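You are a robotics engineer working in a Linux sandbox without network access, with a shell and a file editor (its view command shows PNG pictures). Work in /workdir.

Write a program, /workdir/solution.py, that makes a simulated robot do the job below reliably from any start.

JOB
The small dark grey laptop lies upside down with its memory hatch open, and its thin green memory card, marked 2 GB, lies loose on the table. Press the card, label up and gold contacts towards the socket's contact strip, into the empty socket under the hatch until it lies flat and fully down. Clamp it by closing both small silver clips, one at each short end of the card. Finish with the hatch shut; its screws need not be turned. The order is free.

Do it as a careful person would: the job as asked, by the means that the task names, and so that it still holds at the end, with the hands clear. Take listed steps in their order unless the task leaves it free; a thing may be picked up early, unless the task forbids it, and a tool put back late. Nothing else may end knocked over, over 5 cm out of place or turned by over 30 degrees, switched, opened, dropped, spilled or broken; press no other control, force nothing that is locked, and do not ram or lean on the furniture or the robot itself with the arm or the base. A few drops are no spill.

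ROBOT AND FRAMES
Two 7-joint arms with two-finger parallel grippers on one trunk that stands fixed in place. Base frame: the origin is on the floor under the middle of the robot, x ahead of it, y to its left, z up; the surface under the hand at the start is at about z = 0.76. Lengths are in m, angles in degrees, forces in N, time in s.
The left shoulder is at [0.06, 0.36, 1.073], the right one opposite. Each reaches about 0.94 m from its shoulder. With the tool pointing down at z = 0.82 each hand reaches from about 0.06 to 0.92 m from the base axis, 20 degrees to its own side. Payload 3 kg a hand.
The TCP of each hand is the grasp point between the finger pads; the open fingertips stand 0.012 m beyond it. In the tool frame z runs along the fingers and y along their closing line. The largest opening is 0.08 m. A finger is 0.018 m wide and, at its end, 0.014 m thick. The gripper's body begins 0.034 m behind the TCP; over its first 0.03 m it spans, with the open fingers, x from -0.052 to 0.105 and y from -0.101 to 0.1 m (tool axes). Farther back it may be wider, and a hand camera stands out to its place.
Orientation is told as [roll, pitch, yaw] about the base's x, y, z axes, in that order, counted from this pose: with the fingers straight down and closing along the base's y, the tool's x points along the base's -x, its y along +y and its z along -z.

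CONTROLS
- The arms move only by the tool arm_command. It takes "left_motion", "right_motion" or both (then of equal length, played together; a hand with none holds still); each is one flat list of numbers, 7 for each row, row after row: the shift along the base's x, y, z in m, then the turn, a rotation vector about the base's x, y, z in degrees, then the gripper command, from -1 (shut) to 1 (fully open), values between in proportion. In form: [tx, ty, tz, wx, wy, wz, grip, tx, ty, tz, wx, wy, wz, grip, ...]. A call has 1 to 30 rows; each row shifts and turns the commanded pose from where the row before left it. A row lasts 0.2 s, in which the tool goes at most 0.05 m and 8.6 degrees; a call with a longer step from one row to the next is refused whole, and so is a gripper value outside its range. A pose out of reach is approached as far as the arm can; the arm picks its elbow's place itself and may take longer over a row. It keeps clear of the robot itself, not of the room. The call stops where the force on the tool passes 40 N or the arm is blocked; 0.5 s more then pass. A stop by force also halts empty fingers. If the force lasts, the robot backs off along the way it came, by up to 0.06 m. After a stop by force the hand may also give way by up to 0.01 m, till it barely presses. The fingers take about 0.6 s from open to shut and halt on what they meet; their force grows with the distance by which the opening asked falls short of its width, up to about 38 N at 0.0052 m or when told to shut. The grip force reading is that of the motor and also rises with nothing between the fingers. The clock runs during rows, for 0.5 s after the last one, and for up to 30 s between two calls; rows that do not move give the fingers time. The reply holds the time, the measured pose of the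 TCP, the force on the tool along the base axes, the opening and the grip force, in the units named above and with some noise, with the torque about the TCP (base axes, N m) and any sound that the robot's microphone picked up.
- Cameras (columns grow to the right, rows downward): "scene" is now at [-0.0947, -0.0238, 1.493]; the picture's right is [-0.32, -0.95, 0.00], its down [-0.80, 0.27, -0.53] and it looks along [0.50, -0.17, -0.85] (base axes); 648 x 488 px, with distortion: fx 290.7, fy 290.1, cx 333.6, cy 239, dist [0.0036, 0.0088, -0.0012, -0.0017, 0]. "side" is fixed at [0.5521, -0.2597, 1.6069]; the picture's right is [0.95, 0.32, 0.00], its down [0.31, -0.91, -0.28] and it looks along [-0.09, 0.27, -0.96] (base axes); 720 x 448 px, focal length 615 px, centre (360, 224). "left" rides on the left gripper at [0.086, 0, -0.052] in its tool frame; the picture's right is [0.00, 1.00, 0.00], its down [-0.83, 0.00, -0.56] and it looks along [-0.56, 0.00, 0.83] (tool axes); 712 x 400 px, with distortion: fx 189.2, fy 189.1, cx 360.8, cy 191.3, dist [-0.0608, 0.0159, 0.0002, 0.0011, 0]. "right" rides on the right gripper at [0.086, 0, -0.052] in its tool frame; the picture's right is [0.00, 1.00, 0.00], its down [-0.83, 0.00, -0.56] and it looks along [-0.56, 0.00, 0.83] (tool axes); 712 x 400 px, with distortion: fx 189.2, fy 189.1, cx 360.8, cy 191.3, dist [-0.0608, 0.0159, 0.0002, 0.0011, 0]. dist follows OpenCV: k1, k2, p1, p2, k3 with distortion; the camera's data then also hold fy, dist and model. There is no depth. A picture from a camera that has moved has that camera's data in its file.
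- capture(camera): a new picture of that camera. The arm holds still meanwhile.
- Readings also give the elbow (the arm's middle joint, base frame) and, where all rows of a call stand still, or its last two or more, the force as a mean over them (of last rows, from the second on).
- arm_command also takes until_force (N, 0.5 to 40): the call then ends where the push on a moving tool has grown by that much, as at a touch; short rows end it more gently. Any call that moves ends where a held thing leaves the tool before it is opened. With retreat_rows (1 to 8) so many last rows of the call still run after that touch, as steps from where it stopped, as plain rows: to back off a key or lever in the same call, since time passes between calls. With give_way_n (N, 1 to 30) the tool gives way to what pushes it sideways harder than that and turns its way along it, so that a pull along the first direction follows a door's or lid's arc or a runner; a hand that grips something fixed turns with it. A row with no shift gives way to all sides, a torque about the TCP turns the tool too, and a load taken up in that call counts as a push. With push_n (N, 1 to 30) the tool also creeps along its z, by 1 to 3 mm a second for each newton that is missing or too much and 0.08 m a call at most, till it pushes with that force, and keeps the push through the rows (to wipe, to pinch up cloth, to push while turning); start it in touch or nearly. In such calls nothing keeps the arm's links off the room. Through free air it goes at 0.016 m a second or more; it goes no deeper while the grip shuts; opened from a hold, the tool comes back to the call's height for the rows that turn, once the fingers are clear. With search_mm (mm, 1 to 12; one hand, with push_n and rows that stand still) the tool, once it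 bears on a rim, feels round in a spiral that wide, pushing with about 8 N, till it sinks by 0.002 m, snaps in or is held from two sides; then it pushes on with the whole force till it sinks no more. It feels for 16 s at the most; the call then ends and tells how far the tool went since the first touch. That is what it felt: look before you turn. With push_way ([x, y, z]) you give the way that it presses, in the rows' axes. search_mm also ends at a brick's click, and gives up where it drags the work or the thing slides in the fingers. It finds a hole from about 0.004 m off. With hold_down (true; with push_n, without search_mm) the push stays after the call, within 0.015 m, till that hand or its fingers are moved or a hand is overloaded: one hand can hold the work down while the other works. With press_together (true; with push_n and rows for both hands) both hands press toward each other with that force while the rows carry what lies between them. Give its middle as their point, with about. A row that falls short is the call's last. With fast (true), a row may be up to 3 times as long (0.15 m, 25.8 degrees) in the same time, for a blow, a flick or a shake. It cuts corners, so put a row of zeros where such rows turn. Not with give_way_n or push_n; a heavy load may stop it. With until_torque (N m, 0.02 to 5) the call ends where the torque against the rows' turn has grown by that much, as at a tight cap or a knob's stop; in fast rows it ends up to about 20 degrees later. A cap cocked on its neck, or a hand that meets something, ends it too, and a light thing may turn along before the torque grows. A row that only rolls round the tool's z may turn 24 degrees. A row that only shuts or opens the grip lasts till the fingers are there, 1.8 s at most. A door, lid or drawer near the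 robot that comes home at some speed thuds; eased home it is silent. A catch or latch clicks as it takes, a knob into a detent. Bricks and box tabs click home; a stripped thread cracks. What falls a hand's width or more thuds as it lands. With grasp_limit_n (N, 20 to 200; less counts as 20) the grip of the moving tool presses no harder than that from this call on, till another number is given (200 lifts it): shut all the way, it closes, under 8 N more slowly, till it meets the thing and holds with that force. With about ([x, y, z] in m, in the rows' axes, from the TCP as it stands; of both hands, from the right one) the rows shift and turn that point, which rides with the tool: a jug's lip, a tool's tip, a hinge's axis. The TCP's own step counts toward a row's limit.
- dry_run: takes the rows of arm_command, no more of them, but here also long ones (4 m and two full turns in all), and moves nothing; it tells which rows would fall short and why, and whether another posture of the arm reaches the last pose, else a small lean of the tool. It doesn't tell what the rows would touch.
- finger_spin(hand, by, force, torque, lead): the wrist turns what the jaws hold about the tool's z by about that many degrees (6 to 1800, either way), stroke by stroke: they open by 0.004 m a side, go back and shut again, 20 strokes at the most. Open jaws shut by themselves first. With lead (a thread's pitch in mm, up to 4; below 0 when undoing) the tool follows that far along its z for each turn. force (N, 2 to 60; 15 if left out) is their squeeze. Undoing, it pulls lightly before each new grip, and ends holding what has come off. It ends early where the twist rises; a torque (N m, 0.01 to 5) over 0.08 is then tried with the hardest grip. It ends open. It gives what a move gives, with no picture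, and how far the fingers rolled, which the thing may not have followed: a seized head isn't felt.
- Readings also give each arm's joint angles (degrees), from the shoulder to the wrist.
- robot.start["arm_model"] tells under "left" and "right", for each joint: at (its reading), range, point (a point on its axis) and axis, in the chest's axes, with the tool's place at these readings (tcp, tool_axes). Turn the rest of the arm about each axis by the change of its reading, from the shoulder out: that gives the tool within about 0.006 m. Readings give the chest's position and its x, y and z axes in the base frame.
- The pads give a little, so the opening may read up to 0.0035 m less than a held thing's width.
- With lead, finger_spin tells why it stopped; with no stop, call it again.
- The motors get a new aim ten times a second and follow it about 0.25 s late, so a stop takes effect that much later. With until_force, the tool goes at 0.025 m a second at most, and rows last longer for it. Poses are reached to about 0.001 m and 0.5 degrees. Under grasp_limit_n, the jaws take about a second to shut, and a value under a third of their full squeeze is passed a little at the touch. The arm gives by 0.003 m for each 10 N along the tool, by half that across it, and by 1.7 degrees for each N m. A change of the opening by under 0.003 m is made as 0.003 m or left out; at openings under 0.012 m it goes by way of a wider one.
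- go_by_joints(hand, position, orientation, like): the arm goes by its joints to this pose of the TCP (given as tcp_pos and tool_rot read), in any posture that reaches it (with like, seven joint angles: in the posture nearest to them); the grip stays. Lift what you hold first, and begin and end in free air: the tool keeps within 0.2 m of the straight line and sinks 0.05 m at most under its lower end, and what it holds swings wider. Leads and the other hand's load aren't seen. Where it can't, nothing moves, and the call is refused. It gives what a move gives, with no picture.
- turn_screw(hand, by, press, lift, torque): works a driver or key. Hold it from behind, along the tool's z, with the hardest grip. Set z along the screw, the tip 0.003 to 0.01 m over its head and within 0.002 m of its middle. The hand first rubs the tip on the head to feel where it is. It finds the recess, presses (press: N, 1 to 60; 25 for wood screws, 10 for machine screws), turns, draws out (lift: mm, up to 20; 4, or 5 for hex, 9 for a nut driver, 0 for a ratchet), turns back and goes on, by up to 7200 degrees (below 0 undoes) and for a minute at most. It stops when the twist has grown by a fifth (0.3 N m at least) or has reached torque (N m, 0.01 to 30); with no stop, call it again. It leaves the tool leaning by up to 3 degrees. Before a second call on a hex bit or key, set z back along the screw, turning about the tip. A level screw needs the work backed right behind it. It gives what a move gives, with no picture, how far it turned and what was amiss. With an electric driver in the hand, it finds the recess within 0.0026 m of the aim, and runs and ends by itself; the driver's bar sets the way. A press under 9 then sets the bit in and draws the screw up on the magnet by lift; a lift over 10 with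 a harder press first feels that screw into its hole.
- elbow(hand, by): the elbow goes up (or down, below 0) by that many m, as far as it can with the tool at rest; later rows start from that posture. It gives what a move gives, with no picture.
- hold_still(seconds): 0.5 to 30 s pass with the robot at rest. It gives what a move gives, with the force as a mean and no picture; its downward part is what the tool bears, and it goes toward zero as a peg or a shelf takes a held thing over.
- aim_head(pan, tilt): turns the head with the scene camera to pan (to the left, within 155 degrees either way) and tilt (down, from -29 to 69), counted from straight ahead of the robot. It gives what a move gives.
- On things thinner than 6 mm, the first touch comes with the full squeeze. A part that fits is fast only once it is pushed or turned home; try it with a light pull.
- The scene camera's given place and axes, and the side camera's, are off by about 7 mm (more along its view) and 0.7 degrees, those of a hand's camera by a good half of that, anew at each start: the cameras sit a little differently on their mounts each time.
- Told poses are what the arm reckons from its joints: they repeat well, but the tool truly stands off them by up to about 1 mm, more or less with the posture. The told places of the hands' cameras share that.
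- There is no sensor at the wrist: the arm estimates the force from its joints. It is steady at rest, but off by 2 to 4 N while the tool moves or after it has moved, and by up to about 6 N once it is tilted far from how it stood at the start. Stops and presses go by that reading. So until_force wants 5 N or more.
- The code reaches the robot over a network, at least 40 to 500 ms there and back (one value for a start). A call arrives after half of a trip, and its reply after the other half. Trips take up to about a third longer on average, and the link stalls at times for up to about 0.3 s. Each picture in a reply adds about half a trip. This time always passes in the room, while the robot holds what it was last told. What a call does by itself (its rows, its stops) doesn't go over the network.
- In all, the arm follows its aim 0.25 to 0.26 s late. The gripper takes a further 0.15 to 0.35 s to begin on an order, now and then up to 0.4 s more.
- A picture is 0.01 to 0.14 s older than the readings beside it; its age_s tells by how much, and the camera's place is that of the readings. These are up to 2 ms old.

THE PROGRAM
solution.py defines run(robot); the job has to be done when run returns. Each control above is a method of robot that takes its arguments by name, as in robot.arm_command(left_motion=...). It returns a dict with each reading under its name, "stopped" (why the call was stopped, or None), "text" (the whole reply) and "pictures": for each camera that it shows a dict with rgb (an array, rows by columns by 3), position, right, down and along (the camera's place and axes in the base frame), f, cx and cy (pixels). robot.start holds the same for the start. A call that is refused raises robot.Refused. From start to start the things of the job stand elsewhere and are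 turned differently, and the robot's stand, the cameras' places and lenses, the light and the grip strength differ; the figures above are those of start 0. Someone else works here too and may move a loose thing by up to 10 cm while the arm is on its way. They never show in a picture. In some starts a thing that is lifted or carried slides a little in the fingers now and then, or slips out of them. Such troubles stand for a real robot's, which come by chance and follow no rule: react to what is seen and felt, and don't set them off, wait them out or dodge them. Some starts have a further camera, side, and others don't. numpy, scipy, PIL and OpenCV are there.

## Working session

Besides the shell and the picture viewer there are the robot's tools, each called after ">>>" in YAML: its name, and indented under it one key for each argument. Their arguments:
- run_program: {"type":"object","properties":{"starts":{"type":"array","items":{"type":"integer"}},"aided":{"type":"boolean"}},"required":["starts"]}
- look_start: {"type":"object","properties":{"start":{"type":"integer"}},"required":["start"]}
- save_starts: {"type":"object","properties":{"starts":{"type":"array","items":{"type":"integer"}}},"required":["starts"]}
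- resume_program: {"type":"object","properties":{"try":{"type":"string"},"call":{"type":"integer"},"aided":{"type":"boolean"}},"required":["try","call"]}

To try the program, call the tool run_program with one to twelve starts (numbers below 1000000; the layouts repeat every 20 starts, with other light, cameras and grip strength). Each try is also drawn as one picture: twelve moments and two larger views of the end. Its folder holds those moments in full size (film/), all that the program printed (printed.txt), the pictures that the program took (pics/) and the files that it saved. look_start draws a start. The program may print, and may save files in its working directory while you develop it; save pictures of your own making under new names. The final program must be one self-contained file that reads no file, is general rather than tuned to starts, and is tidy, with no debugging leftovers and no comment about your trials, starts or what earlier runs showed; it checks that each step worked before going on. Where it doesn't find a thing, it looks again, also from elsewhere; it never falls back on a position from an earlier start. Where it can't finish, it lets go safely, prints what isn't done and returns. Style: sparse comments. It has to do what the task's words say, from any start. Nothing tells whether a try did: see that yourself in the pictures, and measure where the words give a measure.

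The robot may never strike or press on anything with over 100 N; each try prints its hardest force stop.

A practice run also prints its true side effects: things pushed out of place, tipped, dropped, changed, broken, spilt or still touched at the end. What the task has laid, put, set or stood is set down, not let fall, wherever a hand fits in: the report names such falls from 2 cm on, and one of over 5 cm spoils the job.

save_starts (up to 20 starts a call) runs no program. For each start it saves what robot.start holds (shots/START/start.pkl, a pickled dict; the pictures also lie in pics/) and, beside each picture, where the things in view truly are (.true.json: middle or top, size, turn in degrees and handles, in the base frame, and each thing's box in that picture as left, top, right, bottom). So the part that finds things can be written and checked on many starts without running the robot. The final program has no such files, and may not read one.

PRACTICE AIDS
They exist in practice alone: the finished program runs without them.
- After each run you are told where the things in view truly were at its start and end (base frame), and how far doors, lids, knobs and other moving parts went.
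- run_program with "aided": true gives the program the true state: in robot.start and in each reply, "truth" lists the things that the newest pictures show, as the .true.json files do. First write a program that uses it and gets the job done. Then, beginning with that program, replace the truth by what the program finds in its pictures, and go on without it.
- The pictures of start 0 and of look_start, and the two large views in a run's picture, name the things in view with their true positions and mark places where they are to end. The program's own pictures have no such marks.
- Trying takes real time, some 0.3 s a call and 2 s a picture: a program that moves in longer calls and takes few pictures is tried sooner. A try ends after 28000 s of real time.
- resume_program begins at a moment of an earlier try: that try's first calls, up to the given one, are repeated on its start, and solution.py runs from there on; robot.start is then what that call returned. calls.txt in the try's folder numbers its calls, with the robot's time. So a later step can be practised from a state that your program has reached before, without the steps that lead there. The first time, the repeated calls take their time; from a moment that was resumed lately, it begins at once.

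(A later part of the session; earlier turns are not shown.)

View /workdir/dev/final_bay.png

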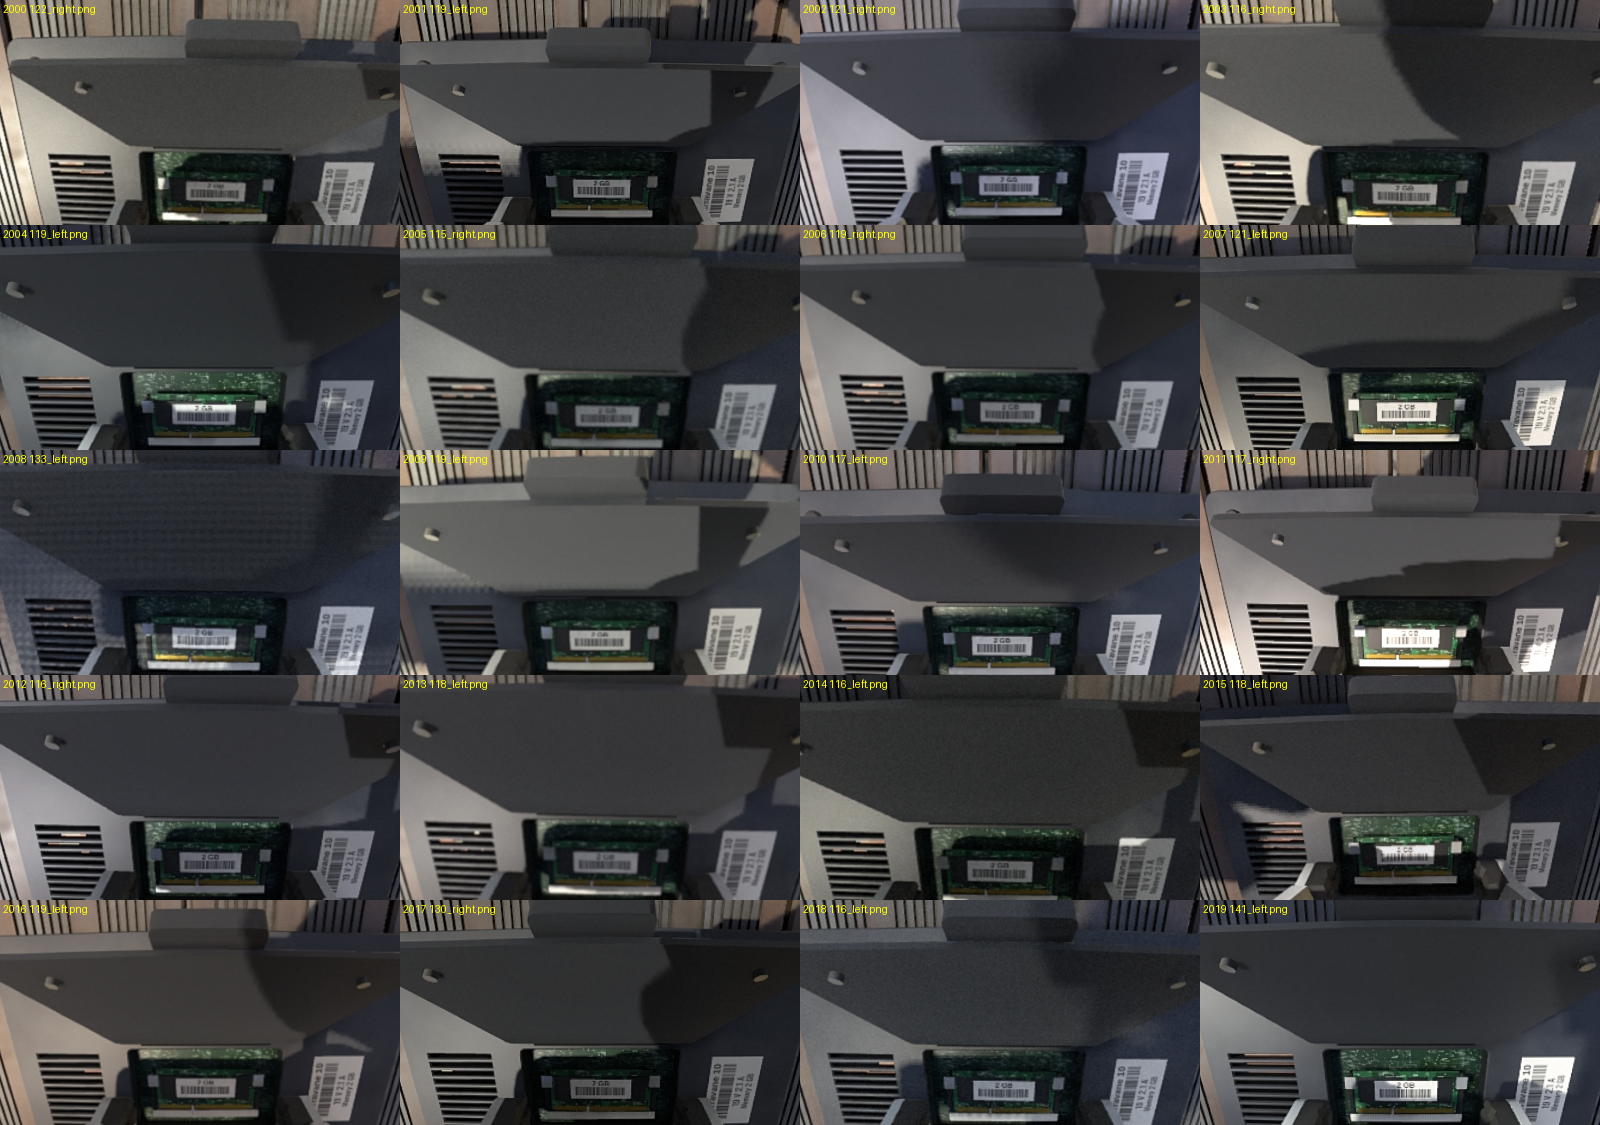

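View /workdir/dev/final_last.png

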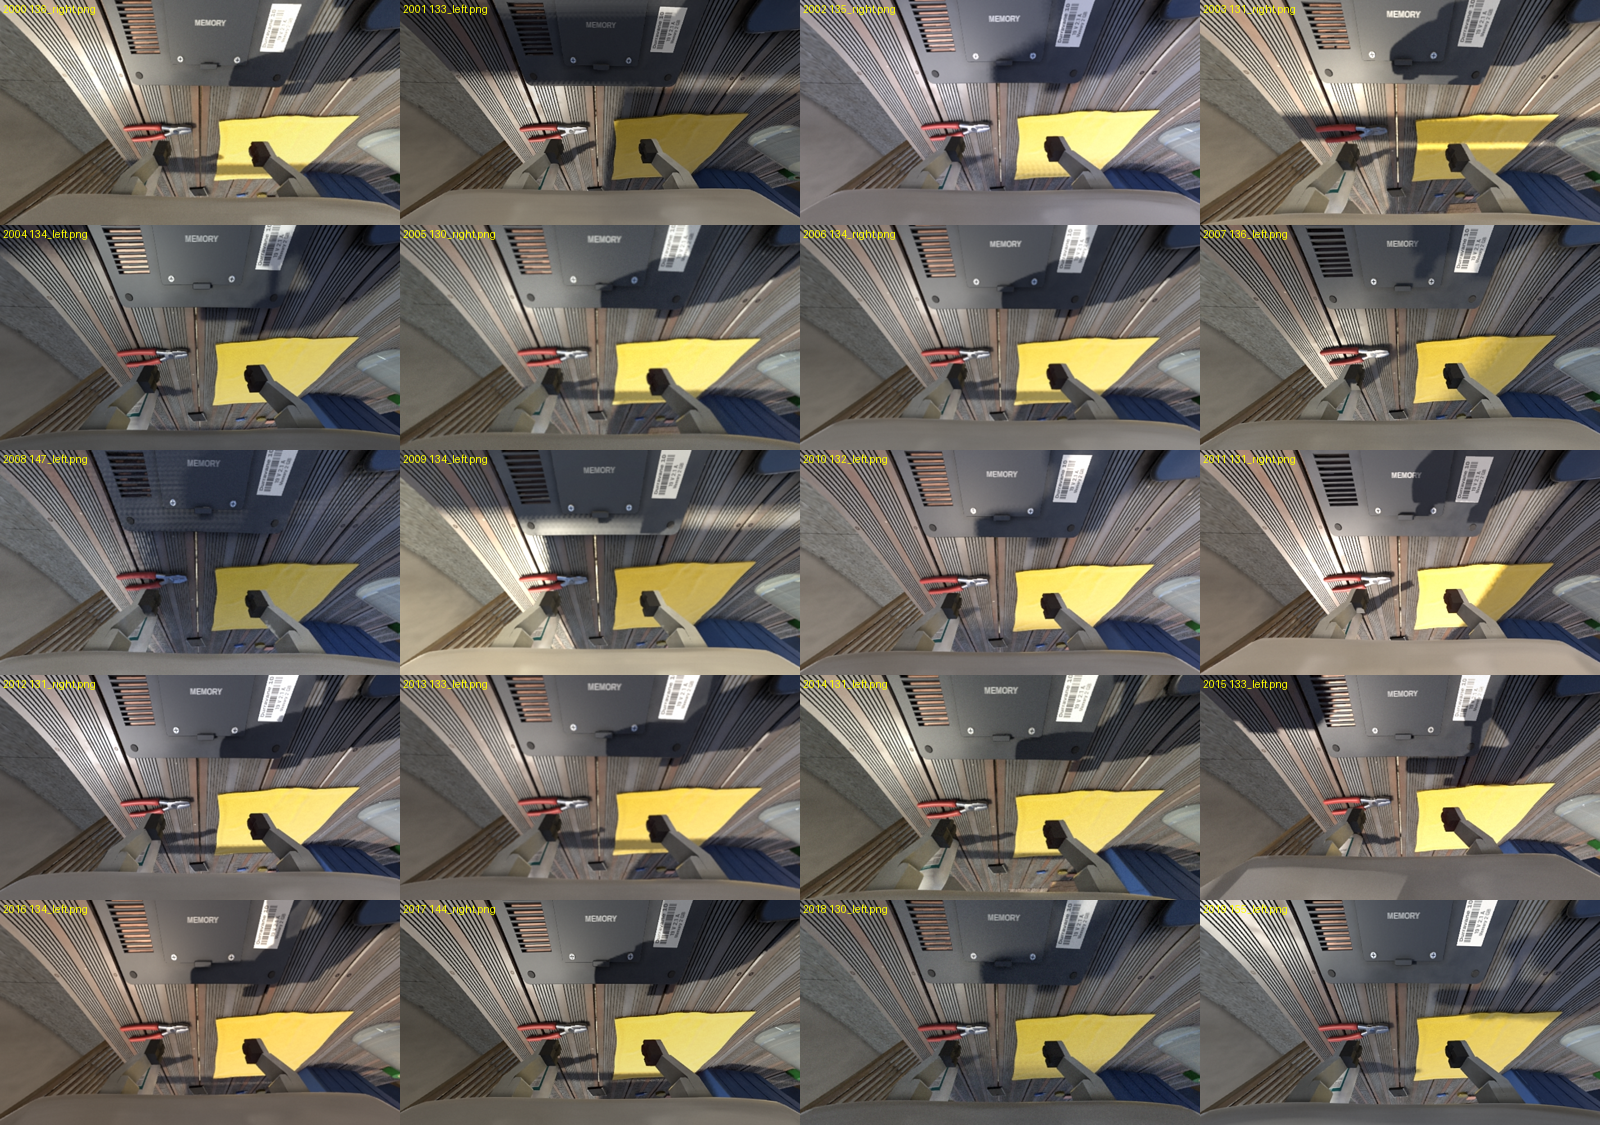

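```bash
cd /workdir && for s in 049_start2011 049_start2017 049_start2019 050_start2008; do echo "=== $s"; cut -c1-60 runs/$s/calls.txt | tr -s ' ' | tr '\n' '|' | cut -c1-5500; echo; done
```

```text
=== 049_start2011
1 0.2 s dry_run|2 3.4 s arm_command|3 3.6 s dry_run|4 6.8 s arm_command|5 7.0 s capture|6 9.3 s dry_run|7 10.4 s arm_command|8 10.7 s dry_run|9 12.7 s arm_command|10 12.9 s capture|11 15.1 s dry_run|12 18.1 s arm_command|13 18.4 s capture|14 20.5 s dry_run|15 23.4 s arm_command|16 23.7 s capture|17 25.8 s dry_run|18 28.8 s arm_command|19 29.0 s capture|20 31.1 s dry_run|21 33.9 s arm_command|22 34.2 s capture|23 36.3 s dry_run|24 38.0 s arm_command|25 41.2 s arm_command|26 41.5 s capture|27 45.2 s arm_command|28 50.1 s arm_command|29 51.9 s arm_command|30 54.7 s arm_command|31 55.0 s dry_run|32 56.7 s arm_command|33 57.0 s capture|34 57.4 s dry_run|35 59.6 s arm_command|36 59.8 s capture|37 61.8 s dry_run|38 64.6 s arm_command|39 64.9 s capture|40 65.4 s dry_run|41 66.6 s arm_command|42 69.7 s arm_command|43 70.0 s capture|44 72.0 s arm_command|45 72.3 s capture|46 73.7 s arm_command|47 76.6 s arm_command|48 77.8 s arm_command|49 80.0 s arm_command|50 82.9 s arm_command|51 83.2 s capture|52 83.6 s capture|53 84.6 s dry_run|54 86.6 s arm_command|55 95.6 s arm_command|56 95.9 s capture|57 98.9 s arm_command|58 99.1 s capture|59 101.1 s arm_command|60 101.3 s capture|61 102.9 s arm_command|62 105.3 s arm_command|63 107.4 s arm_command|64 109.4 s arm_command|65 109.7 s capture|66 113.0 s arm_command|67 115.4 s arm_command|68 117.1 s arm_command|69 119.1 s arm_command|70 119.4 s capture|71 124.0 s arm_command|72 125.7 s arm_command|73 131.3 s arm_command|74 133.0 s arm_command|75 134.8 s arm_command|76 135.1 s capture|77 137.1 s arm_command|78 137.3 s capture|79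 140.9 s arm_command|80 143.5 s arm_command|81 146.7 s arm_command|82 152.1 s arm_command|83 153.4 s arm_command|84 154.6 s arm_command|85 156.4 s arm_command|86 159.3 s arm_command|87 163.1 s arm_command|88 168.4 s arm_command|89 169.8 s arm_command|90 171.2 s arm_command|91 172.5 s arm_command|92 174.3 s arm_command|93 176.2 s arm_command|94 176.5 s capture|95 179.3 s arm_command|96 179.6 s dry_run|97 181.3 s arm_command|98 183.5 s arm_command|99 190.3 s arm_command|100 192.8 s arm_command|101 196.8 s arm_command|102 197.9 s arm_command|103 200.7 s arm_command|104 201.0 s dry_run|105 202.5 s arm_command|106 202.8 s capture|107 203.2 s dry_run|108 205.2 s arm_command|

=== 049_start2017
1 0.2 s dry_run|2 3.2 s arm_command|3 3.4 s dry_run|4 6.0 s arm_command|5 6.3 s capture|6 8.7 s dry_run|7 10.7 s arm_command|8 11.0 s capture|9 13.2 s dry_run|10 16.0 s arm_command|11 16.2 s capture|12 18.7 s dry_run|13 21.7 s arm_command|14 21.9 s capture|15 24.2 s dry_run|16 27.2 s arm_command|17 27.5 s capture|18 29.9 s dry_run|19 32.6 s arm_command|20 32.9 s capture|21 35.2 s dry_run|22 37.0 s arm_command|23 40.1 s arm_command|24 40.4 s capture|25 44.0 s arm_command|26 48.7 s arm_command|27 50.5 s arm_command|28 53.3 s arm_command|29 53.7 s dry_run|30 55.4 s arm_command|31 55.7 s capture|32 56.1 s dry_run|33 58.1 s arm_command|34 58.4 s capture|35 60.3 s dry_run|36 62.9 s arm_command|37 63.1 s capture|38 63.7 s dry_run|39 64.9 s arm_command|40 68.1 s arm_command|41 68.3 s capture|42 70.3 s arm_command|43 70.6 s capture|44 72.0 s arm_command|45 75.4 s arm_command|46 76.6 s arm_command|47 78.5 s arm_command|48 81.5 s arm_command|49 81.8 s capture|50 82.2 s capture|51 83.2 s dry_run|52 85.1 s arm_command|53 91.9 s arm_command|54 92.2 s capture|55 95.1 s arm_command|56 95.4 s capture|57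 97.4 s arm_command|58 97.6 s capture|59 99.2 s arm_command|60 101.5 s arm_command|61 103.7 s arm_command|62 105.7 s arm_command|63 106.0 s capture|64 109.5 s arm_command|65 111.9 s arm_command|66 113.7 s arm_command|67 115.5 s arm_command|68 115.8 s capture|69 121.0 s arm_command|70 122.6 s arm_command|71 128.2 s arm_command|72 130.0 s arm_command|73 131.8 s arm_command|74 132.1 s capture|75 137.1 s arm_command|76 138.7 s arm_command|77 144.2 s arm_command|78 146.0 s arm_command|79 147.7 s arm_command|80 148.0 s capture|81 152.8 s arm_command|82 154.6 s arm_command|83 160.1 s arm_command|84 161.8 s arm_command|85 163.6 s arm_command|86 163.9 s capture|87 165.8 s arm_command|88 166.1 s capture|89 169.5 s arm_command|90 172.1 s arm_command|91 175.7 s arm_command|92 181.1 s arm_command|93 182.2 s arm_command|94 184.0 s arm_command|95 186.9 s arm_command|96 190.7 s arm_command|97 196.0 s arm_command|98 197.4 s arm_command|99 198.8 s arm_command|100 200.1 s arm_command|101 201.9 s arm_command|102 203.9 s arm_command|103 204.2 s capture|104 207.0 s arm_command|105 207.2 s dry_run|106 209.0 s arm_command|107 211.2 s arm_command|108 217.9 s arm_command|109 220.5 s arm_command|110 224.3 s arm_command|111 225.5 s arm_command|112 228.2 s arm_command|113 228.5 s dry_run|114 230.1 s arm_command|115 230.4 s capture|116 230.8 s dry_run|117 232.9 s arm_command|

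=== 049_start2019
1 0.2 s dry_run|2 2.5 s arm_command|3 2.7 s dry_run|4 4.4 s arm_command|5 4.6 s capture|6 6.9 s dry_run|7 11.0 s arm_command|8 11.2 s dry_run|9 15.3 s arm_command|10 15.5 s capture|11 17.9 s dry_run|12 20.5 s arm_command|13 20.8 s capture|14 23.0 s dry_run|15 25.9 s arm_command|16 26.1 s capture|17 28.4 s dry_run|18 31.2 s arm_command|19 31.4 s capture|20 33.6 s dry_run|21 36.3 s arm_command|22 36.5 s capture|23 38.7 s dry_run|24 40.4 s arm_command|25 43.6 s arm_command|26 43.8 s capture|27 47.3 s arm_command|28 52.1 s arm_command|29 54.1 s arm_command|30 56.9 s arm_command|31 57.1 s dry_run|32 59.0 s arm_command|33 59.2 s capture|34 59.5 s dry_run|35 61.9 s arm_command|36 62.1 s capture|37 63.9 s dry_run|38 66.4 s arm_command|39 66.6 s capture|40 67.1 s dry_run|41 68.2 s arm_command|42 71.3 s arm_command|43 71.5 s capture|44 73.4 s arm_command|45 73.6 s capture|46 74.9 s arm_command|47 78.9 s arm_command|48 80.0 s arm_command|49 82.0 s arm_command|50 84.9 s arm_command|51 85.1 s capture|52 85.5 s capture|53 86.3 s dry_run|54 88.2 s arm_command|55 94.9 s arm_command|56 95.2 s capture|57 98.0 s arm_command|58 98.2 s capture|59 100.0 s arm_command|60 100.2 s capture|61 101.7 s arm_command|62 104.0 s arm_command|63 106.1 s arm_command|64 108.1 s arm_command|65 108.2 s capture|66 111.3 s arm_command|67 113.6 s arm_command|68 115.3 s arm_command|69 117.0 s arm_command|70 117.2 s capture|71 123.5 s arm_command|72 125.2 s arm_command|73 131.0 s arm_command|74 134.5 s arm_command|75 135.8 s arm_command|76 137.1 s arm_command|77 138.4 s arm_command|78 139.8 s arm_command|79 141.1 s arm_command|80 142.4 s arm_command|81 143.7 s arm_command|82 145.8 s arm_command|83 147.5 s arm_command|84 149.2 s arm_command|85 149.4 s capture|86 155.8 s arm_command|87 157.5 s arm_command|88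 163.0 s arm_command|89 166.1 s arm_command|90 167.4 s arm_command|91 168.6 s arm_command|92 170.3 s arm_command|93 172.0 s arm_command|94 172.2 s capture|95 174.1 s arm_command|96 174.3 s capture|97 178.4 s arm_command|98 180.9 s arm_command|99 184.3 s arm_command|100 189.7 s arm_command|101 191.0 s arm_command|102 192.3 s arm_command|103 193.6 s arm_command|104 195.1 s arm_command|105 196.8 s arm_command|106 199.7 s arm_command|107 203.7 s arm_command|108 209.1 s arm_command|109 210.5 s arm_command|110 211.9 s arm_command|111 213.2 s arm_command|112 214.9 s arm_command|113 216.8 s arm_command|114 217.0 s capture|115 219.7 s arm_command|116 219.9 s dry_run|117 221.6 s arm_command|118 223.7 s arm_command|119 230.4 s arm_command|120 233.0 s arm_command|121 236.8 s arm_command|122 237.9 s arm_command|123 240.6 s arm_command|124 240.8 s dry_run|125 242.4 s arm_command|126 242.6 s capture|127 242.9 s dry_run|128 245.7 s arm_command|

=== 050_start2008
1 0.1 s dry_run|2 2.5 s arm_command|3 2.8 s dry_run|4 4.8 s arm_command|5 5.0 s capture|6 7.1 s dry_run|7 11.3 s arm_command|8 11.4 s dry_run|9 15.5 s arm_command|10 15.6 s capture|11 17.8 s dry_run|12 20.6 s arm_command|13 20.8 s capture|14 22.9 s dry_run|15 25.7 s arm_command|16 25.8 s capture|17 27.9 s dry_run|18 30.8 s arm_command|19 30.9 s capture|20 33.1 s dry_run|21 35.7 s arm_command|22 35.8 s capture|23 38.1 s dry_run|24 39.7 s arm_command|25 42.8 s arm_command|26 42.9 s capture|27 46.3 s arm_command|28 50.9 s arm_command|29 52.5 s arm_command|30 55.2 s arm_command|31 55.3 s dry_run|32 57.0 s arm_command|33 57.1 s capture|34 57.3 s dry_run|35 59.1 s arm_command|36 59.2 s capture|37 61.1 s dry_run|38 63.7 s arm_command|39 63.9 s capture|40 64.2 s dry_run|41 65.2 s arm_command|42 68.2 s arm_command|43 68.4 s capture|44 70.2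 s arm_command|45 70.3 s capture|46 71.6 s arm_command|47 74.5 s arm_command|48 75.5 s arm_command|49 77.5 s arm_command|50 80.4 s arm_command|51 80.5 s capture|52 80.7 s capture|53 81.6 s dry_run|54 83.4 s arm_command|55 90.1 s arm_command|56 90.2 s capture|57 93.0 s arm_command|58 93.1 s capture|59 94.8 s arm_command|60 95.0 s capture|61 96.1 s arm_command|62 98.3 s arm_command|63 100.4 s arm_command|64 102.0 s arm_command|65 102.1 s capture|66 105.2 s arm_command|67 107.5 s arm_command|68 109.1 s arm_command|69 110.7 s arm_command|70 110.8 s capture|71 115.8 s arm_command|72 117.5 s arm_command|73 123.0 s arm_command|74 124.6 s arm_command|75 126.2 s arm_command|76 126.3 s capture|77 128.1 s arm_command|78 128.2 s capture|79 132.3 s arm_command|80 134.8 s arm_command|81 138.2 s arm_command|82 143.4 s arm_command|83 144.6 s arm_command|84 145.6 s arm_command|85 147.2 s arm_command|86 150.1 s arm_command|87 153.6 s arm_command|88 158.8 s arm_command|89 160.0 s arm_command|90 161.0 s arm_command|91 162.7 s arm_command|92 164.5 s arm_command|93 164.6 s capture|94 170.0 s arm_command|95 172.4 s arm_command|96 176.0 s arm_command|97 181.2 s arm_command|98 182.5 s arm_command|99 183.7 s arm_command|100 184.9 s arm_command|101 186.2 s arm_command|102 187.4 s arm_command|103 188.7 s arm_command|104 190.5 s arm_command|105 192.1 s arm_command|106 193.9 s arm_command|107 194.1 s capture|108 196.6 s arm_command|109 196.7 s dry_run|110 198.4 s arm_command|111 200.4 s arm_command|112 207.0 s arm_command|113 209.4 s arm_command|114 213.1 s arm_command|115 214.1 s arm_command|116 216.7 s arm_command|117 216.8 s dry_run|118 218.2 s arm_command|119 218.4 s capture|120 218.8 s dry_run|121 220.8 s arm_command|
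```

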